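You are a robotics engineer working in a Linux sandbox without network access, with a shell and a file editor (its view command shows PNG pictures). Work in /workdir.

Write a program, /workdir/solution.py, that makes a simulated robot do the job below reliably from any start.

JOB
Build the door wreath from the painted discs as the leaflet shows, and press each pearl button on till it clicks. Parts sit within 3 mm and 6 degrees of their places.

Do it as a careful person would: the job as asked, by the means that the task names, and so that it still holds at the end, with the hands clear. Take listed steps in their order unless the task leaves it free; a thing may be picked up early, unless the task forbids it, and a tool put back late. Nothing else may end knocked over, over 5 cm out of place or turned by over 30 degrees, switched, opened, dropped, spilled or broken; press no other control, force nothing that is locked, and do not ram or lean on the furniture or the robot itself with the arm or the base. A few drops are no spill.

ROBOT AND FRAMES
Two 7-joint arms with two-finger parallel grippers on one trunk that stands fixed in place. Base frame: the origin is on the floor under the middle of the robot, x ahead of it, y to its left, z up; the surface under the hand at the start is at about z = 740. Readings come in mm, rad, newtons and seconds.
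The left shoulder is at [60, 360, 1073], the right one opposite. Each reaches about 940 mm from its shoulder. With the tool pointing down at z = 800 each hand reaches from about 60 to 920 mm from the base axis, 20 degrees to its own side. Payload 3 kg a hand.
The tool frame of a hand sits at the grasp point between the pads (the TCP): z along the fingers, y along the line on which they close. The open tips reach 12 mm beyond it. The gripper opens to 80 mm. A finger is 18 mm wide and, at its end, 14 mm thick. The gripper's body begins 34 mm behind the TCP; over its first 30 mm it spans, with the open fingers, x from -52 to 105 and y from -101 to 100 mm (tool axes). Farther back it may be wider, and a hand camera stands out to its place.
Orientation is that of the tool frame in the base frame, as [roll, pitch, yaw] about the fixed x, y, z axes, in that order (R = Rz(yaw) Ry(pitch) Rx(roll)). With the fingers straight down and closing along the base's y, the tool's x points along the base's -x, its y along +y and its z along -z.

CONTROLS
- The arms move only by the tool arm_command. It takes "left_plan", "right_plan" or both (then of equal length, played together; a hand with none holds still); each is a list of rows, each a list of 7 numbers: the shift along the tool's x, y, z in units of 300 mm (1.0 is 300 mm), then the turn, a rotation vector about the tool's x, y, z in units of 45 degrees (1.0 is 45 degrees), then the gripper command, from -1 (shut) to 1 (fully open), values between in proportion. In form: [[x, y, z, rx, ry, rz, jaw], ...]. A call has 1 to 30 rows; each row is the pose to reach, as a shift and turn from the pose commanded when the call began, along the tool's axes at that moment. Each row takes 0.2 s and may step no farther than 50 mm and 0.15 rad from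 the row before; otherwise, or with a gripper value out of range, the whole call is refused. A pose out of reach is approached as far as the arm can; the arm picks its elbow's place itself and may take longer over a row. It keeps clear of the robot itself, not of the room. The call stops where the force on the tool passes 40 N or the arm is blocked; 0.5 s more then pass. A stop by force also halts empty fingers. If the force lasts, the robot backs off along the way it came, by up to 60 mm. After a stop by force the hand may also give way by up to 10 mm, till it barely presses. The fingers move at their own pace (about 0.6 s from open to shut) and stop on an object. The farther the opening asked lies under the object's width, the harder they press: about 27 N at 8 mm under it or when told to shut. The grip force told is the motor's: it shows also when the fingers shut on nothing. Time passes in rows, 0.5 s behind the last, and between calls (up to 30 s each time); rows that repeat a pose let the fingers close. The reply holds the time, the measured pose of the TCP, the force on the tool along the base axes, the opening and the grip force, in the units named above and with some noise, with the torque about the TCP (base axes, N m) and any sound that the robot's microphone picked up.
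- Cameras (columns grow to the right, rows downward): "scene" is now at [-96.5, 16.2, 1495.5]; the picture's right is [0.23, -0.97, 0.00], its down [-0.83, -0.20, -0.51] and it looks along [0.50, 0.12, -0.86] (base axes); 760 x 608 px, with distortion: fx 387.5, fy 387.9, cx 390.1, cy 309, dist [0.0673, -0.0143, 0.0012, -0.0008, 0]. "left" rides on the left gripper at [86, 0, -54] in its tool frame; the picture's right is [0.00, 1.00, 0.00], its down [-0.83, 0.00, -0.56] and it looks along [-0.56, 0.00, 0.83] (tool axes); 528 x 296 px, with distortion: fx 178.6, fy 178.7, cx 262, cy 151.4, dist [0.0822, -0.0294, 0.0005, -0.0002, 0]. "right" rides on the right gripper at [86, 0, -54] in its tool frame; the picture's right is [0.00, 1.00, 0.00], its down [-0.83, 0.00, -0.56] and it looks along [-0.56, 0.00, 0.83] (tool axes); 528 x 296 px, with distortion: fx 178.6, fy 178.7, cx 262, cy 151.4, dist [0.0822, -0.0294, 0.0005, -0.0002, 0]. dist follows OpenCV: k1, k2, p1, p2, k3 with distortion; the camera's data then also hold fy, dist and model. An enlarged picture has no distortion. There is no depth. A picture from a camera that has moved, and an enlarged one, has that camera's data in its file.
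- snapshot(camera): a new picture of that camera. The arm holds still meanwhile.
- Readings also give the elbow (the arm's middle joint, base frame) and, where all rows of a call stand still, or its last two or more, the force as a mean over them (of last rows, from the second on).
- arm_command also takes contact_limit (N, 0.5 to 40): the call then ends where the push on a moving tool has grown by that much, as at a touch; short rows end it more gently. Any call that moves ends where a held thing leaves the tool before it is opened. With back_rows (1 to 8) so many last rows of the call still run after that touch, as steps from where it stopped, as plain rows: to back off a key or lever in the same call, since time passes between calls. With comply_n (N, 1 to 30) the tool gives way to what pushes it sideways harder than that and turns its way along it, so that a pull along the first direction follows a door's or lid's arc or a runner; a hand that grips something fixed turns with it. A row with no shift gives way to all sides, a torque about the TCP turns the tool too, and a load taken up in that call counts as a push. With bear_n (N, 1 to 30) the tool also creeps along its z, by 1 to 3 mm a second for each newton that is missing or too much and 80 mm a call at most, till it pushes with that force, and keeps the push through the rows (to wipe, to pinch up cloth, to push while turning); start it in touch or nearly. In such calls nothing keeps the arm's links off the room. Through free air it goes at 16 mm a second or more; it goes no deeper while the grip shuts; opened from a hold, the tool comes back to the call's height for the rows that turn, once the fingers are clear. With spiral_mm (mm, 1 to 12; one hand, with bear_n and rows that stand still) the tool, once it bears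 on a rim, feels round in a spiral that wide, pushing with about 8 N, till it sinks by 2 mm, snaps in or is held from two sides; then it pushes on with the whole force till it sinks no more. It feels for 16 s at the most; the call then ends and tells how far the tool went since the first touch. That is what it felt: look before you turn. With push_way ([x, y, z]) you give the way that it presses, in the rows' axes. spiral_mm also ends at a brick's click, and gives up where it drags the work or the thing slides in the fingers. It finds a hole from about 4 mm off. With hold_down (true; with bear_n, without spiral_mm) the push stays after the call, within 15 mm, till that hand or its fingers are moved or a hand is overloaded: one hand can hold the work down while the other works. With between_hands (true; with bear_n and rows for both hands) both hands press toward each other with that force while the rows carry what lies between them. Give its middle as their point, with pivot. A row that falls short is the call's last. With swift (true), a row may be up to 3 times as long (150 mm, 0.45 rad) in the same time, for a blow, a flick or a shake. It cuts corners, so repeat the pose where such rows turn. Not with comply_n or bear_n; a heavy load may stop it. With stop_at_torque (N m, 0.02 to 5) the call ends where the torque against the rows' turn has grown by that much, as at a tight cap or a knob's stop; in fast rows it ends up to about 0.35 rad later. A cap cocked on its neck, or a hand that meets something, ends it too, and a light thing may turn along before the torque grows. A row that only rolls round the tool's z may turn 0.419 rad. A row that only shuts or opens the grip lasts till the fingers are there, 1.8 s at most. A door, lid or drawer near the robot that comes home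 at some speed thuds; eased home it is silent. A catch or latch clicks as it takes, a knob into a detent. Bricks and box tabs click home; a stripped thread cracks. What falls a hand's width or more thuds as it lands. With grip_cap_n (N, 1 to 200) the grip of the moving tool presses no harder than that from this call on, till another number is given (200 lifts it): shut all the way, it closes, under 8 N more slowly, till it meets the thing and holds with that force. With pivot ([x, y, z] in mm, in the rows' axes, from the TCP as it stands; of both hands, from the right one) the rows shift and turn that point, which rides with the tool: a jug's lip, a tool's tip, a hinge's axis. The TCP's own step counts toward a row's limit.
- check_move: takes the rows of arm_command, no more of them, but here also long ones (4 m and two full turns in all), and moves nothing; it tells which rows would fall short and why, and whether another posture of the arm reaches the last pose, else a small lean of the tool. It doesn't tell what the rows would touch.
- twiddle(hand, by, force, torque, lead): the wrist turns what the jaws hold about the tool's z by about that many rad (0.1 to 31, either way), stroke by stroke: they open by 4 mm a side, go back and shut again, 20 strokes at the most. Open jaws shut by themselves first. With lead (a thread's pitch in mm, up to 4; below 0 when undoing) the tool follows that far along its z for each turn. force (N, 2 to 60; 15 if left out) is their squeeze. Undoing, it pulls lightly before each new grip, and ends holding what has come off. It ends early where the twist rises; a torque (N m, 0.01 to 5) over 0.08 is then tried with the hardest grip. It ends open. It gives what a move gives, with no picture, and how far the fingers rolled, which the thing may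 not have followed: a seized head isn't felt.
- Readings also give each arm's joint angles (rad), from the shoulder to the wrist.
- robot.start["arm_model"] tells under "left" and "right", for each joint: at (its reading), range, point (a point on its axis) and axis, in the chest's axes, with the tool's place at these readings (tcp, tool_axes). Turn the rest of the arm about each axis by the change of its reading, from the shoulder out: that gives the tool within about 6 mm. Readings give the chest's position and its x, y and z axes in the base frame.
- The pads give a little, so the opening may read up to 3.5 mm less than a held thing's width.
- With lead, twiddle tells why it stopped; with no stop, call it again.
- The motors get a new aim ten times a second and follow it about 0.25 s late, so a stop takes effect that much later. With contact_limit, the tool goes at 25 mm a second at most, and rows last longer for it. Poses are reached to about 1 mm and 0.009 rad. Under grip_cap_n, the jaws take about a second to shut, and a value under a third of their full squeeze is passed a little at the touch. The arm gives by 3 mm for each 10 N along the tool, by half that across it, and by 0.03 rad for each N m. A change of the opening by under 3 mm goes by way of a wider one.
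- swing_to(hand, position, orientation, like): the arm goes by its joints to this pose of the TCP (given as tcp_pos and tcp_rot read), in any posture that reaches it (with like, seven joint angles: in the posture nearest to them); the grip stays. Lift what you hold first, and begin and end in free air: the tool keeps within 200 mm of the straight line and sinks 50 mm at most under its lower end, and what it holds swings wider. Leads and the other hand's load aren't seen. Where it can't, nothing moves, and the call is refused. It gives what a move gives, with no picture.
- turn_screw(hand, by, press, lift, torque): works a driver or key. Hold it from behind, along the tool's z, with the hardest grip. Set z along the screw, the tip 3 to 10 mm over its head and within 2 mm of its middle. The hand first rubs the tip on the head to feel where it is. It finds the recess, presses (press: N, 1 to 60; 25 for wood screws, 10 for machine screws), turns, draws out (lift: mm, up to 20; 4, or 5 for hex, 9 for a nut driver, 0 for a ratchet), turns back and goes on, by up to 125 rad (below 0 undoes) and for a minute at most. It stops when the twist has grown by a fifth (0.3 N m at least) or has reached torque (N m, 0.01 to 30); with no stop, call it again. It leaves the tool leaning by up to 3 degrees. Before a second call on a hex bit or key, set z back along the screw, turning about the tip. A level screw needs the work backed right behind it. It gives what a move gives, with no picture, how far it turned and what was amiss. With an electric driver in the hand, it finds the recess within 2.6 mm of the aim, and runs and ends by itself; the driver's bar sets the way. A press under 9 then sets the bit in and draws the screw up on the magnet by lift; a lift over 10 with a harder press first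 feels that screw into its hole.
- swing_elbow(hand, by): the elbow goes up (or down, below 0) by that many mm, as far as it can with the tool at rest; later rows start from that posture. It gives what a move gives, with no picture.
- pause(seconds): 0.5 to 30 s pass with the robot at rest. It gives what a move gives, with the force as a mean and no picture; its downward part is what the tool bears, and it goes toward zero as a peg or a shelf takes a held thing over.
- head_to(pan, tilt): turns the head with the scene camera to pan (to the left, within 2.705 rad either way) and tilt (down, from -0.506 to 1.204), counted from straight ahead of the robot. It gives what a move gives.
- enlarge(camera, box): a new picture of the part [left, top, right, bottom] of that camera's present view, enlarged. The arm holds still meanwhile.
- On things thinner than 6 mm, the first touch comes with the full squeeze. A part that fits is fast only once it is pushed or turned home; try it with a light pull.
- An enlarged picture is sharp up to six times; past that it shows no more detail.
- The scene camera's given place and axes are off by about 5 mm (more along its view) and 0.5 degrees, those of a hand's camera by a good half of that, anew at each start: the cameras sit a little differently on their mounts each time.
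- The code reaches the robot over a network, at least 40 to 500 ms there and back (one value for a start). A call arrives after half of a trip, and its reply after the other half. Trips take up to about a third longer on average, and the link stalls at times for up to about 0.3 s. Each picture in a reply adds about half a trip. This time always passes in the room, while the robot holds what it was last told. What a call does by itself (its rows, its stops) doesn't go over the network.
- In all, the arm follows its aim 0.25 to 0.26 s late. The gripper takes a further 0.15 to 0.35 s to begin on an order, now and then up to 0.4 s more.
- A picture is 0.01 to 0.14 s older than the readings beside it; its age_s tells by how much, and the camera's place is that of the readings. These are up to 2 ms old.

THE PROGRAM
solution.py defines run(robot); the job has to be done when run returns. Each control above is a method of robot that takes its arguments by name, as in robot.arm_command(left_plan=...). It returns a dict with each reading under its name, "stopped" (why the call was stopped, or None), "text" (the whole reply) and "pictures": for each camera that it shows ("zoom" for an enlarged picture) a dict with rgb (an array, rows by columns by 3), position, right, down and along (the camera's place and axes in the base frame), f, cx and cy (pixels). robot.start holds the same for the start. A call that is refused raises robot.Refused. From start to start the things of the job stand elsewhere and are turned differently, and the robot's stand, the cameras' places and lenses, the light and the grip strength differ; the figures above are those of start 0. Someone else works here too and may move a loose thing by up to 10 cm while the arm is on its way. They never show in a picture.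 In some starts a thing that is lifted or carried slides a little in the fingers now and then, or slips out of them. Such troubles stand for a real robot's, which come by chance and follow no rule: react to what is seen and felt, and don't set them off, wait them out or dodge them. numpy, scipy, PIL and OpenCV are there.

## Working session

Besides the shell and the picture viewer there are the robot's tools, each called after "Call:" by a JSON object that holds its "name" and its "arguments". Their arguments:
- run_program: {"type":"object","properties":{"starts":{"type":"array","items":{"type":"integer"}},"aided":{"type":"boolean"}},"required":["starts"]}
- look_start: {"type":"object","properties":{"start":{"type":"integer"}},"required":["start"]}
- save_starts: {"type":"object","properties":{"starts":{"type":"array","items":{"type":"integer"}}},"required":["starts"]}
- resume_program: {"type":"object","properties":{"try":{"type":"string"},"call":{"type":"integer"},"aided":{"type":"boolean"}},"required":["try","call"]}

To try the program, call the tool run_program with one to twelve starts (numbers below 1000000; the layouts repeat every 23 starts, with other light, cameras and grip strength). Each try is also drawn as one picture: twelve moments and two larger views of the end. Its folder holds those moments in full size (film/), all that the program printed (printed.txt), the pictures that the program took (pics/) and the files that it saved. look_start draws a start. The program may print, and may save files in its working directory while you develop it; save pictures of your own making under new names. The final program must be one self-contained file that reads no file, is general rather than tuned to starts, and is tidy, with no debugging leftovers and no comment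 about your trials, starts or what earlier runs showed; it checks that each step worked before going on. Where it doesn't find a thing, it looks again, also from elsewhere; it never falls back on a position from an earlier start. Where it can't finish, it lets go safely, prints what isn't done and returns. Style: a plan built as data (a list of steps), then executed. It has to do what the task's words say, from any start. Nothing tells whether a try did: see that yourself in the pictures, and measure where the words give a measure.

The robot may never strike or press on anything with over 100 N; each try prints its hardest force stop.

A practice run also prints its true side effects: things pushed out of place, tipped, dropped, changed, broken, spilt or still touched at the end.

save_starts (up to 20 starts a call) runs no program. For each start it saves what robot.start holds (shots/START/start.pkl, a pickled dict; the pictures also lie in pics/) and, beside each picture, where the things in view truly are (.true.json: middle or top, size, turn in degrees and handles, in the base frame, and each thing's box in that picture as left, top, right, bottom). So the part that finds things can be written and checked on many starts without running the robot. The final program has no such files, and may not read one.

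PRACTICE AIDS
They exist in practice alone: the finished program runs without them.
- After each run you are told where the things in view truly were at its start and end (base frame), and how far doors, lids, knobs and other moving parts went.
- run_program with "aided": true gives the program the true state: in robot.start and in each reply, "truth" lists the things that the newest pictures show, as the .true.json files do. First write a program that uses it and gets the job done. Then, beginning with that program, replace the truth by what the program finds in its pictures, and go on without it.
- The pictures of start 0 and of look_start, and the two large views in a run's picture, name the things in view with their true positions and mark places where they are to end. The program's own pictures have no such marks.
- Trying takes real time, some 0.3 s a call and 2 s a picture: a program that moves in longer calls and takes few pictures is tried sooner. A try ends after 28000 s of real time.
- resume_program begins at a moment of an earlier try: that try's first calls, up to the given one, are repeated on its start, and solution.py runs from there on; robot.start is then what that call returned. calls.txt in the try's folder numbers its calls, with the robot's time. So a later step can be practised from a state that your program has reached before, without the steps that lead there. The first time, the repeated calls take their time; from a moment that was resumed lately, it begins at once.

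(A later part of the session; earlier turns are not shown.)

```bash
cd /workdir; cat src/h_planning.py src/i_builder.py
```

```text
# --------------------------------------------------------------------------------- planning

PAD_HALF, PAD_DEPTHS = 7.5, (-8, 11)  # the part of a pad that can be relied on
LEAST_GAP = 1.2
PLAYS = (5.5, 2.5, 1.5)  # between each open finger and the part; the wider the better
YAWS = turn(Z, np.arange(0, 360, 15))


@dataclass(eq=False)
class Grip:
    """A way for a hand to take a part."""
    hand: Hand
    hold: np.ndarray  # the part's pose in the tool frame
    width: float
    play: float
    cost: float
    direct: bool = False  # the part can go on its peg without being put down first


def standoff(tools, length):
    """Tool poses drawn back from a grip, as steeply as the pads let the part pass."""
    across = tools[..., :3, 1]
    return shift(unit(Z - across * across[..., 2:]) * length) @ tools


def grip_poses(part):
    """Tool poses that would hold the part, with the widths and how poor each hold is."""
    kind, axis = part.kind, part.pose[:3, 2]
    across = unit(np.cross(Z, axis)) if 1 < tilt(part.pose) < 179 else Y
    closings = [(turn(axis, spin)[:3, :3] @ across, 2 * kind.radius) for spin in np.arange(0, 360, 7.5)]
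    closings += [(side * axis, kind.height) for side in (1, -1) if not kind.span]
    line = np.outer(np.arange(kind.deck + 0.5, kind.height - kind.crown), Z)
    offsets = np.array(list(product((0, -4, 4), [0], (0, 4, 6.5, 8, 10, 12))), float)
    frames, widths = [], []
    for closing, width in closings:
        if abs(closing[2]) < 0.55:
            fingers = unit(closing * closing[2] - Z)
            frame = shift(placed(part.pose, line).mean(0) if width != kind.height else part.middle)
            frame[:3, :3] = np.column_stack([np.cross(closing, fingers), closing, fingers])
            frames.append(frame)
            widths.append(width)
    within = (turn(Y, np.arange(-35, 57, 7))[:, None] @ shift(-offsets)).reshape(-1, 4, 4)
    tools = (np.array(frames)[:, None] @ within).reshape(-1, 4, 4)
    widths = np.repeat(widths, len(within))
    x, _, z = placed(inv(tools) @ part.pose, line).T
    touching = (abs(x) < PAD_HALF) & (z > PAD_DEPTHS[0]) & (z < PAD_DEPTHS[1])
    length = touching.sum(0)
    poorness = np.maximum(10 - length, 0) * 0.6 + abs((x * touching).sum(0)) / np.maximum(length, 1) * 0.4
    poorness += 6 * abs(tools[:, 2, 1]) + angle_between(tools[:, :3, 2], -Z) / 15
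    return tools[length >= 5], widths[length >= 5], poorness[length >= 5]


def the_right_way_up(kind, hold):
    """The hold, with a reversible part's top toward the hand."""
    return hold @ shift(Z * kind.height) @ turn(X, 180) if kind.reversible and hold[2, 2] > 0 else hold


class Planner:
    """Chooses grips, and the tool poses at which a held part is mounted or put down."""

    def __init__(self, world, hands):
        self.world, self.hands = world, hands

    def grips(self, hand, part):
        """The grips that are within reach and clear of everything, best first."""
        world = self.world
        tools, widths, costs = grip_poses(part)
        usable = hand.reaches(tools) & hand.reaches(standoff(tools, 45))
        level = part.kind.lowest(part.pose)
        under = [floor for floor in world.floors() if floor[2] < level + 4] + part.prisms()[1:]
        around = [floor for floor in world.floors() if floor[2] >= level + 4] + world.obstacles(part)
        grips = []
        for width in set(widths[usable]):
            chosen = np.flatnonzero(usable & (widths == width))
            chosen = chosen[hand.clearance(tools[chosen], under, width + 5) > LEAST_GAP]
            room = hand.clearance(tools[chosen], around, width + 2 * PLAYS[-1])
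            chosen, room = chosen[room > 0], room[room > 0]
            if not len(chosen):
                continue
            plays = np.full(len(chosen), PLAYS[-1])
            for play in PLAYS[-2::-1]:
                plays[hand.clearance(tools[chosen], under + around, width + 2 * play) > LEAST_GAP] = play
            total = (costs[chosen] + hand.effort(tools[chosen]) / 2 + np.maximum(8 - room, 0) * 0.7
                     + np.maximum(2 - room, 0) * 4 + 10 / plays - 10 / PLAYS[0])
            grips += [Grip(hand, inv(tool) @ part.pose, width, play, cost)
                      for tool, play, cost in zip(tools[chosen], plays, total)]
        return sorted(grips, key=lambda grip: grip.cost)

    def choose(self, part, peg, hands, mount=True):
        """The best grip for getting the part onto the peg, or nearer to that; None if there is none."""
        kind, options = part.kind, []
        for hand in hands:
            distinct = {}
            for grip in self.grips(hand, part):
                hold = grip.hold[:3] if kind.keyed else grip.hold[:3, 2:]
                distinct.setdefault(tuple(np.round(hold, 1).ravel() + 0.0), grip)
            for rank, grip in enumerate(distinct.values()):
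                held = Part(kind, the_right_way_up(kind, grip.hold))
                costs = self.mountings(hand, held, peg, part.pose @ inv(grip.hold))[1] if mount and rank < 200 else []
                grip.direct = len(costs) > 0
                grip.cost += costs[0] if grip.direct else 40 + min(self.landings(hand, held, grip.width)[1], default=np.inf)
                options.append(grip)
                if grip.direct and rank >= 12:
                    break
        for grip in sorted(options, key=lambda grip: grip.cost)[:12]:
            if np.isfinite(grip.cost) and grip.hand.route(standoff(part.pose @ inv(grip.hold), 45)) is not None:
                return grip
        return None

    def lookout(self, tools, kind, peg):
        """From tool poses at a seat, those from which the camera sees the peg past the held part."""
        level = self.world.wreath.level(peg)
        back = -unit(tools[..., :3, 0] * [1, 1, 0]) * (kind.span + 12)
        return shift(back + Z * (max(peg.top + 20, 84 if kind.span else 0) - level)) @ tools

    def mountings(self, hand, held, peg, start=None):
        """The tool poses that seat the held part on the peg, best first, and their costs."""
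        kind, solids = held.kind, self.world.solids()
        tools = self.world.wreath.seat(peg) @ (YAWS[:1] if kind.keyed else YAWS) @ inv(held.pose)
        lean = angle_between(tools[0, :3, 2], -Z)
        if lean > 40:
            return tools[:0], []
        lookouts = self.lookout(tools, kind, peg)
        reached = hand.reaches(tools) & hand.reaches(lookouts)
        if not reached.any():
            return tools[:0], []
        tools, lookouts = tools[reached], lookouts[reached]
        opening = 2 * kind.radius + 11
        seated, raised, looking = hand.clearance(np.stack([tools, shift(Z * 7) @ tools, lookouts]), solids, opening)
        costs = hand.effort(tools, start) / 2 + lean / 8 + np.maximum(8 - raised, 0) + np.maximum(1.2 - seated, 0) * 3
        order = [k for k in np.argsort(costs) if seated[k] > 0.3 and raised[k] > 3 and looking[k] > 8]
        return tools[order], costs[order]

    @staticmethod
    def landings(hand, held, width):
        """Tool poses that rest the held part on a floor at the origin, best first, and their costs.

        Best is a part that ends upright; next best is one that lies on its side.
        """
        kind = held.kind
        tools = fingers_down(0, np.arange(-42, 64, 3))
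        tools = shift(-placed(tools, held.middle[None])[:, 0] * [1, 1, 0]
                      - np.outer(kind.lowest(tools @ held.pose), Z)) @ tools
        leans = tilt(tools @ held.pose)
        costs = np.where(leans < kind.rights_itself - 6, 16 * leans / kind.rights_itself,
                         np.where(abs(leans - 90) < 25, 30 + abs(leans - 90) / 4, np.inf))
        costs += angle_between(tools[:, :3, 2], -Z) / 40
        clear = lowest_point(tools, width + 11) > LEAST_GAP - 0.7
        order = [k for k in np.argsort(costs) if clear[k] and np.isfinite(costs[k])]
        return tools[order], costs[order]

    def handy(self, hand, points):
        """Which points the hand reaches in a plain posture."""
        tools = shift(points + 20 * Z)[:, None] @ np.concatenate([YAWS[::3] @ fingers_down(0, pitch) for pitch in (0, 14)])
        return (hand.posture(tools)[3] > 0.3).any(1)

    def free_places(self, kind, peg, near):
        """Roomy places on the floors, from where a hand can get to the peg, and their costs."""
        world = self.world
        points = placed(world.table, grid(np.arange(-140, 300, 15), np.arange(-540, 541, 15)))
        room = np.min([prism_gaps(solid, points)[0] for solid in world.obstacles()], axis=0)
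        room = np.minimum(room, norm((points - spot(world.wreath.pose))[:, :2], axis=1) - 170)
        for board in world.floors()[1:]:
            beside = prism_gaps(board, points)[0]
            room = np.minimum(room, abs(beside))
            points[beside < 0, 2] += BOARD_TOP
        room -= kind.extent
        points, room = points[room > 6], room[room > 6]
        useful = np.zeros(len(points), bool)
        for hand in self.hands:
            if self.handy(hand, world.wreath.tip(peg)[None])[0]:
                useful |= self.handy(hand, points)
        costs = np.maximum(35 - room, 0) / 3 + norm(points - near, axis=1) / 150 + 25 * ~useful
        return points, costs + 4 * ~world.on_table(points, 130)

    def put_downs(self, hand, peg):
        """Tool poses at which the held part can be put down, best first."""
        held, world = hand.held, self.world
        landings, landing_costs = self.landings(hand, held, hand.opening)
        places, place_costs = self.free_places(held.kind, peg, spot(hand.pose))
        landings = (YAWS[:, None] @ landings).reshape(-1, 4, 4)
        costs = place_costs[:, None] + np.tile(landing_costs, len(YAWS))
        for batch in np.array_split(np.argsort(costs, axis=None)[:60000], 20):
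            place, landing = np.unravel_index(batch, costs.shape)
            tools = shift(places[place]) @ landings[landing]
            clear = hand.reaches(tools) & hand.reaches(shift(Z * 70) @ tools)
            clear[clear] = hand.clearance(tools[clear], world.obstacles(), hand.opening + 11) > 6
            clear[clear] = hand.clearance(tools[clear], world.floors(), hand.opening + 11) > LEAST_GAP - 0.8
            if clear.any():
                return tools[clear][np.argsort(costs.flat[batch][clear] + hand.effort(tools[clear]) / 2)]
        return landings[:0]


# --------------------------------------------------------------------------------- building


@dataclass(frozen=True)
class Step:
    """Put a part of the kind on the peg, as the leaflet's picture of that number shows."""
    picture: int
    kind: Kind
    peg: Peg

    def __str__(self):
        return f"picture {self.picture}, {self.kind.name} at {self.peg.bearing} degrees from the hanger"


PLAN = [
    *[Step(2, SHORT, peg) for peg in SHORT_PEGS],
    Step(3, RED, RED_PEG), Step(3, PINK, PINK_PEG), Step(3, VIOLET, VIOLET_PEG),
    *[Step(4, TALL, peg) for peg in TALL_PEGS],
    Step(5, WHITE, WHITE_PEG), Step(5, BLUE, BLUE_PEG), Step(5, YELLOW, YELLOW_PEG),
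    *[Step(6, PEARL, peg) for peg in SHORT_PEGS + TALL_PEGS],
    Step(7, BUTTERFLY, BUTTERFLY_POST), Step(7, BOW, BOW_POST),
]
ATTEMPTS = 12


class Builder:
    """Carries out steps: takes a part, turns it upright if need be, and mounts it."""

    def __init__(self, robot):
        self.robot, self.world = robot, World()
        self.surveyor = Surveyor(robot, self.world)
        self.hands = self.surveyor.hands
        self.planner = Planner(self.world, self.hands)
        self.unsure = True  # the bench has to be surveyed before the next move
        self.placer = None  # the hand that has left a part on the present step's peg
        self.clicked = False

    def carry_out(self, step):
        """Whether the step got done."""
        self.placer = None
        for _ in range(ATTEMPTS):
            try:
                self.empty_hands(step.peg)
                if self.placer and self.check(step):
                    return True
                if self.unsure or not self.world.loose(step.kind):
                    self.surveyor.survey()
                    self.unsure = False
                self.advance(step)
            except (Setback, self.robot.Refused) as setback:
                print(f"{step}: {setback}")
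                self.unsure = True
        return False

    def advance(self, step):
        """Move one part: onto the peg if that can be done, or else to where that gets easier."""
        ring = spot(self.world.wreath.pose)
        parts = sorted(self.world.loose(step.kind),
                       key=lambda part: norm(part.middle - ring) + 5 * tilt(part.pose) + 1000 * (part.fit < GOOD_FIT))
        if not parts:
            raise Setback(f"no {step.kind.name} is to be seen")
        moves = [(other, False) for other in self.in_the_way(parts[0], step.peg)]
        moves += [(part, True) for part in parts] + [(other, False) for other in self.neighbours(parts)]
        for part, mount in moves:
            grip = self.planner.choose(part, step.peg, self.hands, mount)
            if grip is None and not part.measured:
                self.surveyor.measure(self.surveyor.use(self.surveyor.nearest_hand(part.middle)), part)
                grip = self.planner.choose(part, step.peg, self.hands, mount)
            if grip is None:
                continue
            hand = self.surveyor.use(grip.hand)
            self.surveyor.measure(hand, part)
            grip = self.planner.choose(part, step.peg, [hand], mount)
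            if grip is not None:
                self.pick(part, grip)
                if not (grip.direct and self.mount(hand, step.peg)):
                    self.put_down(hand, step.peg)
            return
        raise Setback(f"no {step.kind.name} can be gripped")

    def check(self, step):
        """Whether the part that was left on the peg is home. One that is not gets a push."""
        hand, kind, peg = self.surveyor.use(self.placer), step.kind, step.peg
        for _ in range(3):
            gap = self.surveyor.seat_gap(hand, kind, peg)
            if gap is None:
                print(f"{step}: it is not on its peg")
                self.unsure = True
                return False
            if abs(gap) < SEAT_GAP and (self.clicked or not kind.clicks):
                self.world.wreath.stacks[peg].append(kind)
                return True
            self.push_home(hand, kind, peg, gap)
        raise Setback(f"the {kind.name} does not go home")

    def in_the_way(self, part, peg):
        """The loose parts that lie on this one, or that it would cover on the peg."""
        span, seat = part.kind.span, spot(self.world.wreath.seat(peg))
        for other in self.world.parts:
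            lies_on = (norm((other.middle - part.middle)[:2]) < span + other.kind.span - 15 * other.kind.keyed
                       and other.kind.lowest(other.pose) > part.kind.lowest(part.pose) + 0.5)
            covered = norm((other.middle - seat)[:2]) < span + other.kind.extent + (12 if span else 25)
            if other is not part and (lies_on or covered):
                yield other

    def neighbours(self, parts):
        """The other loose parts that may keep the fingers from these."""
        return [other for other in self.world.parts if other not in parts
                and any(distance(other.prisms(), part.middle[None], 50)[0] < 35 for part in parts)]

    def pick(self, part, grip):
        hand, kind = grip.hand, part.kind
        hand.jaw = grip.width + 2 * grip.play
        hand.travel([standoff(part.pose @ inv(grip.hold), 45)])
        self.surveyor.confirm(hand, part)
        tool = part.pose @ inv(grip.hold)
        hand.move(standoff(tool, kind.height + 6 if tilt(part.pose) < 10 else 28))
        if hand.touch(tool, 6)[0] > 2:
            hand.mishaps.append(tool)
            raise Setback(f"something keeps the fingers from the {kind.name}")
        hand.set_jaw(0)
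        if not -4 < hand.opening - grip.width < 1:
            hand.mishaps.append(tool)
            raise Setback(f"the fingers did not close well on the {kind.name}")
        taken = Part(kind, inv(hand.pose) @ part.pose)
        hand.held = Part(kind, the_right_way_up(kind, shift(-Y * taken.middle[1]) @ taken.pose))
        self.world.parts.remove(part)
        hand.rise(14, step=4)
        hand.rise(30)

    def mount(self, hand, peg):
        """Put the held part on the peg; False if it cannot go on as it is held."""
        kind, offsets = hand.held.kind, [0, 1.3, -1.3]  # along the camera's view, where it is least sure
        for _ in range(6):
            tools, _ = self.planner.mountings(hand, hand.held, peg)
            if not len(tools) or not offsets:
                return False
            hand.travel(self.planner.lookout(tools, kind, peg))
            if not self.surveyor.check_peg(hand, peg):
                self.surveyor.find_wreath()
                continue
            self.surveyor.check_grip(hand)
            tools, _ = self.planner.mountings(hand, hand.held, peg)
            turns = turn_between(hand.pose, tools) if len(tools) else [180]
            if min(turns) > 25:
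                continue
            tool = tools[np.argmin(turns)]
            if self.slide_on(hand, shift(unit(tool[:3, 0] * [1, 1, 0]) * offsets.pop(0)) @ tool, peg):
                self.placer = hand
                hand.release()
                return True
            hand.rise(max(tool[2, 3] + peg.top - self.world.wreath.level(peg) + 15 - hand.pose[2, 3], 5))
        raise Setback(f"the {kind.name} does not go on")

    def slide_on(self, hand, tool, peg):
        """Lower the held part over the peg toward its seated tool pose; whether it went on."""
        depth = peg.top - self.world.wreath.level(peg)
        hand.move(shift(Z * (hand.aim[2, 3] - tool[2, 3])) @ tool)
        hand.move(shift(Z * (depth + 2.5)) @ tool, step=8)
        entered = shift(Z * (depth - 5)) @ tool
        if all(hand.touch(entered, newtons, step=1)[0] > 1.8 for newtons in (4, 6)):
            return False
        if hand.held.kind.clicks:
            self.clicked = self.press(hand, tool)
            return True
        return any(hand.touch(shift(-Z) @ tool, newtons)[0] < 3.5 for newtons in (4, 6))

    @staticmethod
    def press(hand, tool):
        """Press toward a seated tool pose, harder if need be; whether it clicked."""
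        return any("snap" in hand.touch(shift(-Z * newtons / 2.5) @ tool, newtons, step=1)[1]["text"]
                   for newtons in (8, 15, 22))

    def push_home(self, hand, kind, peg, gap):
        """Push a part down its peg with the fingertips."""
        wreath = self.world.wreath
        hand.jaw = 11 if wreath.level(peg) + kind.height < peg.top + 1 else 0
        tools = wreath.seat(peg) @ shift(Z * (kind.height + FINGERTIP)) @ YAWS @ fingers_down()
        tools = tools[hand.reaches(tools) & (hand.clearance(tools, self.world.solids(), hand.jaw) > 1)]
        tools = tools[np.argsort(hand.effort(tools))]
        over = shift(Z * max(gap + 8, peg.top - wreath.level(peg) - kind.height + 8))
        hand.travel(over @ tools)
        tool = tools[np.argmin(turn_between(hand.pose, tools))]
        hand.touch(tool, 4, step=2)
        if kind.clicks:
            self.press(hand, tool)
            self.clicked = True
        hand.jaw = 40
        hand.rise(gap + 30)

    def put_down(self, hand, peg):
        """Stand the held part on a free place, as upright as the grip allows."""
        held = hand.held
        for _ in range(4):
            tools = self.planner.put_downs(hand, peg)[:20]
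            hand.travel(shift(Z * 25) @ tools)
            tool = tools[np.argmin([norm(shift(Z * 25) @ tool - hand.pose) for tool in tools])]
            if hand.touch(shift(-Z * 4) @ tool, 3, step=2)[0] < 12:
                pose = hand.pose @ held.pose
                if tilt(pose) < held.kind.rights_itself:
                    pose = shift((*spot(pose)[:2], held.kind.lowest(tool @ held.pose))) @ turn(Z, heading(pose[:3, 0]))
                self.world.parts.append(Part(held.kind, pose, 1.0))
                return hand.release()
            hand.mishaps.append(tool)
        raise Setback(f"no free place for the {held.kind.name}")

    def empty_hands(self, peg):
        """After a setback, put down what a hand still holds."""
        for hand in self.hands:
            if hand.held:
                hand.set_jaw(0)
            if hand.held and hand.opening > 8:
                self.put_down(hand, peg)
            elif hand.jaw == 0:
                hand.release()

    def finish(self):
        """Leave the hands empty and clear of the bench."""
        for _ in range(3):
            try:
                if self.world.leaflet is not None:
                    self.empty_hands(PEGS[0])
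                    self.surveyor.use(None)
                return
            except (Setback, self.robot.Refused) as setback:
                print(f"clearing the hands: {setback}")


def run(robot):
    builder = Builder(robot)
    steps = list(PLAN)
    while steps and builder.carry_out(steps[0]):
        print(f"done: {steps.pop(0)}")
    builder.finish()
    for step in steps:
        print(f"NOT DONE: {step}")
```

```bash
cd /workdir; cat dev_run.py mk.sh ed.py lg.sh ov.py calls.py rp.py; ls
```

```text
# ======================================================================== development only
import pickle, time, traceback, sys, os, builtins
np.set_printoptions(precision=1, suppress=True, linewidth=220)
TRUTH = {}; SPY = [None]; OVER = []; LINES = []
def log(*a):
    line = '[%d %.0fs] ' % (SPY[0].n, SPY[0].clock) + ' '.join(str(x) for x in a); LINES.append(line)
def print(*a):
    log('>>>', *a); snapshot(str(a[0]))
    if not str(a[0]).startswith(('done', 'NOT')): builtins.print(LINES[-1][:260] if 'Trace' not in LINES[-1] else LINES[-1])
class Spy:
    def __init__(s, robot):
        s.robot = robot; s.start = robot.start; s.Refused = robot.Refused; s.n = 0; s.clock = 0; s.log = []; s.pics = 0; s.things = []; s.note(robot.start)
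    def note(s, r):
        t = r.get('truth'); t = t['things'] if isinstance(t, dict) else t
        if t: s.things = t
    def __getattr__(s, name):
        f = getattr(s.robot, name)
        def call(**k):
            try: r = f(**k)
            except s.Refused as e:
                s.log.append((name, k, str(e))); log('REFUSED', name, e); raise
            s.n += 1; s.clock = r.get('clock', s.clock); s.note(r); s.pics += len(r.get('pictures', {}))
            c = dict(r); c['pictures'] = {n: {**p, 'rgb': cv2.imencode('.png', p['rgb'])[1]} for n, p in r.get('pictures', {}).items()}
            s.log.append((name, k, c))
            if r.get('stopped') and 'as much as was asked' not in r['stopped']: log('STOPPED', r['stopped'])
            if 'heard' in r.get('text', ''): log('HEARD', r['text'][r['text'].index('heard'):][:60].split('\n')[0])
            return r
        return call
def near_truth(p):
    if not SPY[0].things: return ''
    t = min(SPY[0].things, key=lambda t: norm(t['centre'] - p)); d = p - t['centre']
    return 'TRUE %s err %s tilt %s' % (t['name'], d, t['tilt']) if norm(d) < 30 else 'true?'
def overlay(v, shape, pose, text):
    im = np.ascontiguousarray(v.rgb[:, :, ::-1]).astype(np.uint8)
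    for u in v.project(shape.edges(v, pose)[0]): cv2.circle(im, (int(u[0] * 16), int(u[1] * 16)), 14, (255, 0, 0), -1, cv2.LINE_AA, 4)
    cv2.putText(im, text, (4, 18), 0, .6, (0, 0, 255), 2)
    OVER.append((SPY[0].n, text, cv2.imencode('.jpg', im)[1]))
_locate = locate; FITS = []; WORLDS = []; B = [None]
_vinit = View.__init__
def vinit(s, *a): _vinit(s, *a); s.n = SPY[0].n
View.__init__ = vinit
def true_part(kind, p):
    word = kind.name.split()[0]; T = [t for t in SPY[0].things if word in t['name'] and norm(t['centre'] - p) < 25]
    return min(T, key=lambda t: norm(t['centre'] - p)) if T else None
def locate(shape, views, guesses, *a, **k):
    pose, fit = _locate(shape, views, guesses, *a, **k); f = sys._getframe(1); who = f.f_code.co_name
    kind = [k for k in KINDS if k.shape is shape]; nm = kind[0].name if kind else ''
    if who == 'examine': return pose, fit
    FITS.append((who, nm, [v.n for v in views], guesses[0], pose, fit))
    if who == 'check_grip':
        h = f.f_locals['hand']; a, b = h.held, Part(kind[0], inv(h.pose) @ pose); t = true_part(kind[0], placed(h.pose, a.middle[None])[0])
        log('  ', who, nm, 'was', a.middle, 'moved', b.middle - a.middle, 'turned', np.degrees(rotation_vector(b.pose @ inv(a.pose))), 'fit %.2f' % fit, 'w', h.opening,
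            'TRUE moved %s tilt %s (%.0f)' % (placed(inv(h.pose), np.array([t['centre']], float))[0] - a.middle, t['tilt'], tilt(pose)) if t else '')
    elif who in ('check_peg', 'confirm', 'seat_gap', 'track_wreath'):
        if who == 'track_wreath': guesses = guesses[4:]
        log('  ', who, nm, 'moved', spot(pose) - spot(guesses[0]), 'turn %.1f' % np.degrees(norm(rotation_vector(inv(guesses[0]) @ pose))), 'fit %.2f' % fit)
    else: log('  ', who, nm, spot(pose), 'yaw %.1f fit %.2f' % (heading(pose[:3, 0]), fit))
    overlay(views[-1], shape, pose, '%d %s %s %.2f' % (SPY[0].n, who, nm, fit))
    return pose, fit
_examine = Surveyor.examine
def examine(s, kind, views, point, *a, **k):
    part = _examine(s, kind, views, point, *a, **k); who = sys._getframe(1).f_code.co_name
    log('  ', who, kind.name, views[-1].source.name, len(views), part.middle, 'tilt %.0f fit %.2f' % (tilt(part.pose), part.fit), near_truth(part.middle))
    FITS.append((who, kind.name, [v.n for v in views], point, part.pose, part.fit))
    for v in views: overlay(v, kind.shape, part.pose, '%d %s %s %.2f' % (SPY[0].n, who, kind.name, part.fit))
    return part
Surveyor.examine = examine
def snapshot(why):
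    b = B[0]; w = b.world
    if w.table is None: return
    WORLDS.append(dict(n=SPY[0].n, why=why, table=w.table, leaflet=w.leaflet, boards=list(w.boards), ring=w.wreath.pose, doubt=w.doubt,
        stacks=[[k.name for k in w.wreath.stacks[p]] for p in PEGS], parts=[(p.kind.name, p.pose, p.fit) for p in w.parts],
        held=[h.held and (h.held.kind.name, h.held.pose) for h in b.hands], mishaps=[list(h.mishaps) for h in b.hands]))
_binit = Builder.__init__
def binit(s, robot): B[0] = s; _binit(s, robot)
Builder.__init__ = binit
_choose = Planner.choose
def choose(*a, **k): snapshot('choose'); return _choose(*a, **k)
Planner.choose = choose
def trace(cls, name, before=None, after=None):
    f = getattr(cls, name)
    def g(*a, **k):
        if before: log(name, before(*a, **k))
        t = time.process_time(); r = f(*a, **k)
        if after: log('  ', name, after(r, *a, **k), '(%.1f cpu)' % (time.process_time() - t))
        return r
    setattr(cls, name, g)
trace(Hand, 'touch', after=lambda r, h, goal, n, **k: 'left %.1f off %s limit %s force %s' % (r[0], spot(h.pose) - spot(goal), n, r[1][h.name + '_wrist_force']))
trace(Hand, 'calibrate', after=lambda r, h, p: '%s %s %s %s' % (h.name, spot(h.mount), np.degrees(rotation_vector(h.mount)), near_truth(p.middle)))
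trace(Surveyor, 'survey', before=lambda s: '', after=lambda r, s: 'missing %s' % [(k.name, s.world.missing(k)) for k in KINDS if s.world.missing(k)])
trace(Planner, 'choose', after=lambda g, s, part, *a, **k: '%s at %s tilt %.0f: ' % (part.kind.name, part.middle, tilt(part.pose)) + ('None' if g is None else '%s direct %s cost %.1f width %s play %s tool %s' % (g.hand.name, g.direct, g.cost, g.width, g.play, g.hand.coordinates(part.pose @ inv(g.hold)))))
trace(Builder, 'pick', after=lambda r, s, part, g: 'width %s held %s lean %.0f' % (g.hand.opening, g.hand.held.middle, 180 - tilt(g.hand.held.pose)))
trace(Builder, 'put_down', before=lambda s, h, p: h.name, after=lambda r, s, h, p: '%s tool %s' % (s.world.parts[-1].middle, h.coordinates(h.pose)))
trace(Builder, 'slide_on', before=lambda s, h, tool, p: '%s %s' % (h.name, h.coordinates(tool)))
trace(Hand, 'recover', before=lambda h: h.name)
trace(Builder, 'push_home', before=lambda s, h, k, p, gap: gap)
_hue = Surveyor.petal_hue
def petal_hue(part, view):
    r = _hue(part, view); line = '   hue %.2f %.2f cast %.2f %.2f %s' % (*r, *view.source.cast, near_truth(part.middle))
    if not any(l.endswith(line) for l in LINES[-8:]): log(line)
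    return r
Surveyor.petal_hue = staticmethod(petal_hue)
_run = run; ATTEMPTS = 7
def run(robot):
    robot = SPY[0] = Spy(robot); t = time.time(); c = time.process_time()
    try: _run(robot)
    except Exception: print(traceback.format_exc()[-1200:])
    builtins.print('END calls %d pics %d robot %.0fs real %.0fs cpu %.0fs done %d' % (robot.n, robot.pics, robot.clock, time.time() - t, time.process_time() - c, sum('>>> done' in l for l in LINES)))
    open('log.txt', 'w').write('\n'.join(LINES) + '\n')
    if not os.environ.get('REPLAY'): pickle.dump(dict(start=robot.start, log=robot.log, fits=FITS, worlds=WORLDS, mounts={c.name: c.mount for c in [B[0].surveyor.head, *B[0].hands]}), open('rec.pkl', 'wb'))
    pickle.dump(OVER, open('over.pkl', 'wb'))
#!/bin/bash
# usage: mk.sh [dev files...]   builds core.py and solution.py
cd /workdir; cat src/[a-z]_*.py > core.py; cat core.py "$@" > solution.py; python3 -m py_compile solution.py
import glob
def sub(key, old, new):
    path=glob.glob(f'/workdir/src/{key}_*.py')[0] if len(key)==1 else key
    s=open(path).read(); assert s.count(old)==1, (path, s.count(old), old); open(path,'w').write(s.replace(old,new))
def between(key, a, b, new):
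    path=glob.glob(f'/workdir/src/{key}_*.py')[0] if len(key)==1 else key
    s=open(path).read(); assert s.count(a)==1,(s.count(a),a); i=s.index(a); j=s.index(b,i) if b else len(s); open(path,'w').write(s[:i]+new+s[j:])
#!/bin/bash
# lg.sh RUN.START first last [extra exclude]
d=$(printf "runs/%03d_start%s" ${1%.*} ${1#*.})
awk -v a=$2 -v b=$3 '{n=substr($1,2)+0} n>=a && n<=b' $d/log.txt | grep -v -E "${4:-sightings|hue|fixture|calibrate|find_ring}" | cut -c1-190
# ov.py RUN pattern [first last] [cols scale] : montage of overlays
import sys, pickle, re, glob, cv2
from mont import mont, find
run=sys.argv[1]; run=find(run)
O=pickle.load(open(run+'/over.pkl','rb')); a=[float(x) for x in sys.argv[3:]]+[0,1e9,4,.8][len(sys.argv)-3:]
ims=[cv2.imdecode(i,1) for n,t,i in O if re.search(sys.argv[2],t) and a[0]<=n<=a[1]]
ims=[cv2.resize(i,None,fx=296/i.shape[0],fy=296/i.shape[0],interpolation=cv2.INTER_AREA) if i.shape[0]>296 and a[3]<=1 else i for i in ims]
print(len(ims)); mont(ims[:36],int(a[2]),'v/a.png',a[3])
import pickle,sys,glob,numpy as np
from mont import find
np.set_printoptions(precision=2,suppress=True,linewidth=220)
D=pickle.load(open(find(sys.argv[1])+'/rec.pkl','rb')); a,b=int(sys.argv[2]),int(sys.argv[3]); n=0
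for name,k,c in D['log']:
    if not isinstance(c,str): n+=1
    if a<=n<=b:
        if name=='enlarge': print(n,name,k); continue
        if isinstance(c,str): print(n,name,'REFUSED',c); continue
        s='left' if 'left_plan' in k or k.get('hand')=='left' else 'right'; P=k.get(s+'_plan')
        print(n,name,s,len(P) if P else '',np.array(P[-1])*[300,300,300,45,45,45,1] if P else '',{x:y for x,y in k.items() if 'plan' not in x},c['clock'],c[s+'_tcp_pos'],c[s+'_tcp_rot'],'w',c[s+'_gripper_width'],'F',c[s+'_wrist_force'],'J',c[s+'_joint angles'],'E',c[s+'_elbow'],c['stopped'] or '')
        if len(sys.argv)>4: print('    ',c['text'][:int(sys.argv[4])])
"""Offline access to a recorded run."""
import pickle, glob, re, types, numpy as np, cv2
import core
from mont import mont, find
from core import *
np.set_printoptions(precision=2,suppress=True,linewidth=220)
class Run:
    def __init__(s, k):
        s.dir=find(k); D=pickle.load(open(s.dir+'/rec.pkl','rb')); s.start=D['start']
        s.calls=[None]+[c for c in D['log'] if not isinstance(c[2],str)]; s.log=open(s.dir+'/log.txt').read()
        s.mounts={'scene':np.eye(4)}
        for m in re.finditer(r'calibrate (left|right) \[(.*?)\] \[(.*?)\]',s.log):
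            s.mounts[m[1]]=shift(np.array(m[2].split(),float))@turn(np.array(m[3].split(),float),1)
        s.mounts.update(D.get('mounts',{})); s.fits=D.get('fits',[]); s.worlds=D.get('worlds',[])
    def reading(s,n):
        while n>0 and 'left_tcp_pos' not in s.calls[n][2]: n-=1
        return s.calls[n][2] if n else s.start
    def tool(s,n,side):
        r=s.reading(n); P=shift(r[side+'_tcp_pos']); P[:3,:3]=Rotation.from_euler('xyz',r[side+'_tcp_rot']).as_matrix(); return P
    def truth(s,n):
        t=s.calls[n][2].get('truth',[]); return t['things'] if isinstance(t,dict) else t
    def view(s,n):
        name,k,c=s.calls[n]; side=k['camera']; p=dict(c['pictures']['zoom']); p['rgb']=cv2.imdecode(p['rgb'],1)
        src=types.SimpleNamespace(name=side,mount=s.mounts.get(side,np.eye(4)),pose=None,opening=None,cast=np.zeros(2))
        if side!='scene': src.pose=s.tool(n,side); src.opening=s.reading(n)[side+'_gripper_width']
        return View(p,src)
def draw(v,shape,pose,text='',scale=2):
    im=cv2.resize(np.ascontiguousarray(v.rgb[:,:,::-1]).astype(np.uint8),None,fx=scale,fy=scale,interpolation=cv2.INTER_CUBIC)
    for u in v.project(shape.edges(v,pose)[0]): cv2.circle(im,(int(((u[0]+.5)*scale-.5)*16),int(((u[1]+.5)*scale-.5)*16)),18,(255,60,0),-1,cv2.LINE_AA,4)
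    cv2.putText(im,text,(4,18),0,.6,(0,0,255),2); return im
__pycache__
calls.py
core.py
dev_collect.py
dev_rec.py
dev_run.py
ed.py
lg.sh
mk.sh
mont.py
old
ov.py
pics
rec.py
rp.py
runs
shots
solution.py
src
start0
t1.py
t10.py
t2.py
t3.py
t4.py
t5.py
t6.py
t7.py
t8.py
t9.py
v
```

```bash
cd /workdir; ./lg.sh 12.4 0 1000 'sightings|hue|fixture|find_ring' | head -120; ls runs/012_start4 runs/012_start4/film
```

```text
[0 0s] survey 
[22 30s]    calibrate blue disc [554.7  40.4 743.3] yaw -0.5 fit 0.88
[24 34s]    calibrate blue disc [557.7  39.7 743.7] yaw 0.3 fit 0.90
[26 38s]    calibrate blue disc [558.5  42.  743.6] yaw 0.1 fit 0.89
[28 42s]    calibrate blue disc [553.3  40.4 743.5] yaw -0.1 fit 0.90
[30 46s]    calibrate blue disc [557.8  42.4 744.7] yaw -0.9 fit 0.90
[33 55s]    calibrate blue disc [554.3  40.1 743.9] yaw -0.2 fit 0.90
[33 55s]    calibrate left [ 0.8  1.9 -5.3] [-0.3 -0.3 -0.3] TRUE blue flower disc err [0.  0.6 0.2] tilt 0 (0.8 cpu)
[36 66s]    calibrate yellow disc [452.1 -88.5 752.7] yaw 0.1 fit 0.91
[40 73s]    calibrate yellow disc [452.2 -87.6 752.4] yaw -0.1 fit 0.86
[54 92s]    calibrate yellow disc [454.4 -88.  752. ] yaw 1.7 fit 0.87
[56 94s]    calibrate yellow disc [455.3 -88.  751.3] yaw 0.7 fit 0.83
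[61 105s]    calibrate yellow disc [453.5 -88.7 753.5] yaw -0.0 fit 0.87
[63 108s]    calibrate yellow disc [450.2 -89.7 752.6] yaw 1.5 fit 0.87
[63 108s]    calibrate right [-1.2 -1.4  3.8] [-0.3 -0.  -0.4] TRUE yellow flower disc err [-0.7 -0.2  0.2] tilt 0 (1.0 cpu)
[107 161s]    survey missing [] (22.7 cpu)
[107 161s]    choose short spacer at [717.3 462.2 746. ] tilt 0: left direct True cost 28.9 width 21.8 play 1.5 tool [716.8 462.6 758.6 -46.4 -12.8 -16.7] (0.7 cpu)
[109 169s]    measure short spacer left 1 [716.2 459.9 746. ] tilt 0 fit 0.73 TRUE short spacer err [ 0.2  0.9 -0. ] tilt 0
[109 169s]    choose short spacer at [716.2 459.9 746. ] tilt 0: left direct True cost 27.3 width 21.8 play 1.5 tool [714.7 461.3 758.5 126.2 -19.8 -19.8] (0.5 cpu)
[111 177s]    confirm short spacer moved [-0.5  0.4  0. ] turn 0.0 fit 0.66
[113 182s]    touch left 3.4 off [0.8 0.4 3.4] limit 6 force [0.8, 0.7, 0.6] (0.0 cpu)
[113 182s] >>> picture 2, short spacer at 150 degrees from the hanger: something keeps the fingers from the short spacer
[113 182s] survey 
[149 187s]    survey missing [] (18.3 cpu)
[149 187s]    choose short spacer at [717.5 462.4 746. ] tilt 0: None (0.5 cpu)
[151 234s]    measure short spacer left 1 [716.3 459.6 746. ] tilt 0 fit 0.69 TRUE short spacer err [ 0.3  0.6 -0. ] tilt 0
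[153 239s]    measure short spacer left 2 [716.3 459.8 746. ] tilt 0 fit 0.70 TRUE short spacer err [ 0.3  0.8 -0. ] tilt 0
[153 239s]    choose short spacer at [716.3 459.8 746. ] tilt 0: left direct True cost 27.9 width 21.8 play 1.5 tool [715.8 460.1 758.6 -46.2 -12.8 -16.7] (0.7 cpu)
[155 244s]    measure short spacer left 1 [716.4 460.  746. ] tilt 0 fit 0.72 TRUE short spacer err [ 0.4  1.  -0. ] tilt 0
[155 244s]    choose short spacer at [716.4 460.  746. ] tilt 0: left direct True cost 28.3 width 21.8 play 1.5 tool [716.  460.3 758.6 -46.2 -12.8 -16.7] (0.5 cpu)
[157 250s]    confirm short spacer moved [-0.2  0.1  0. ] turn 0.0 fit 0.72
[159 254s]    touch left 5.0 off [-0.2  0.2  5. ] limit 6 force [-0.2, -0.5, 0.7] (0.0 cpu)
[159 254s] >>> picture 2, short spacer at 150 degrees from the hanger: something keeps the fingers from the short spacer
[159 254s] survey 
[165 258s] >>> picture 2, short spacer at 150 degrees from the hanger: the bench does not look as expected
[165 258s] survey 
[170 258s] >>> picture 2, short spacer at 150 degrees from the hanger: the bench does not look as expected
[170 258s] survey 
[175 258s] >>> picture 2, short spacer at 150 degrees from the hanger: the bench does not look as expected
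[175 258s] survey 
[180 258s] >>> picture 2, short spacer at 150 degrees from the hanger: the bench does not look as expected
[180 258s] survey 
[185 258s] >>> picture 2, short spacer at 150 degrees from the hanger: the bench does not look as expected
[185 258s] >>> NOT DONE: picture 2, short spacer at 150 degrees from the hanger
[185 258s] >>> NOT DONE: picture 2, short spacer at 30 degrees from the hanger
[185 258s] >>> NOT DONE: picture 2, short spacer at -90 degrees from the hanger
[185 258s] >>> NOT DONE: picture 3, red disc at 150 degrees from the hanger
[185 258s] >>> NOT DONE: picture 3, pink disc at 30 degrees from the hanger
[185 258s] >>> NOT DONE: picture 3, violet disc at -90 degrees from the hanger
[185 258s] >>> NOT DONE: picture 4, tall spacer at -150 degrees from the hanger
[185 258s] >>> NOT DONE: picture 4, tall spacer at 90 degrees from the hanger
[185 258s] >>> NOT DONE: picture 4, tall spacer at -30 degrees from the hanger
[185 258s] >>> NOT DONE: picture 5, white disc at -150 degrees from the hanger
[185 258s] >>> NOT DONE: picture 5, blue disc at 90 degrees from the hanger
[185 258s] >>> NOT DONE: picture 5, yellow disc at -30 degrees from the hanger
[185 258s] >>> NOT DONE: picture 6, pearl button at 150 degrees from the hanger
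[185 258s] >>> NOT DONE: picture 6, pearl button at 30 degrees from the hanger
[185 258s] >>> NOT DONE: picture 6, pearl button at -90 degrees from the hanger
[185 258s] >>> NOT DONE: picture 6, pearl button at -150 degrees from the hanger
[185 258s] >>> NOT DONE: picture 6, pearl button at 90 degrees from the hanger
[185 258s] >>> NOT DONE: picture 6, pearl button at -30 degrees from the hanger
[185 258s] >>> NOT DONE: picture 7, butterfly at -60 degrees from the hanger
[185 258s] >>> NOT DONE: picture 7, bow at 180 degrees from the hanger
runs/012_start4:
calls.txt
film
film.png
log.txt
over.pkl
pics
printed.txt
rec.pkl
solution.py

runs/012_start4/film:
00_0s.png
01_20s.png
02_39s.png
03_63s.png
04_82s.png
05_101s.png
06_122s.png
07_147s.png
08_177s.png
09_209s.png
10_250s.png
11_285s.png
```

```bash
cd /workdir; cat mont.py; python3 ov.py 12.4 'measure|confirm' 0 1000 4 0.8
```

```text
import sys, cv2, numpy as np
def mont(ims, cols, out, scale=1.0):
    ims=[cv2.imread(i) if isinstance(i,str) else i for i in ims]
    ims=[cv2.resize(i,None,fx=scale,fy=scale,interpolation=cv2.INTER_CUBIC if scale>1 else cv2.INTER_AREA) if scale!=1 else i for i in ims]
    h=max(i.shape[0] for i in ims); w=max(i.shape[1] for i in ims)
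    rows=(len(ims)+cols-1)//cols
    M=np.zeros((rows*h,cols*w,3),np.uint8)
    for k,i in enumerate(ims):
        if i.ndim==2: i=cv2.cvtColor(i,cv2.COLOR_GRAY2BGR)
        M[k//cols*h:k//cols*h+i.shape[0],k%cols*w:k%cols*w+i.shape[1]]=i
    cv2.imwrite(out,M)
if __name__=='__main__':
    mont(sys.argv[4:],int(sys.argv[2]),sys.argv[1],float(sys.argv[3]))
def find(key):
    import glob
    a=str(key).split('.'); return glob.glob('/workdir/runs/%03d_start%s'%(int(a[0]),a[1] if len(a)>1 else '*'))[0]
7
```

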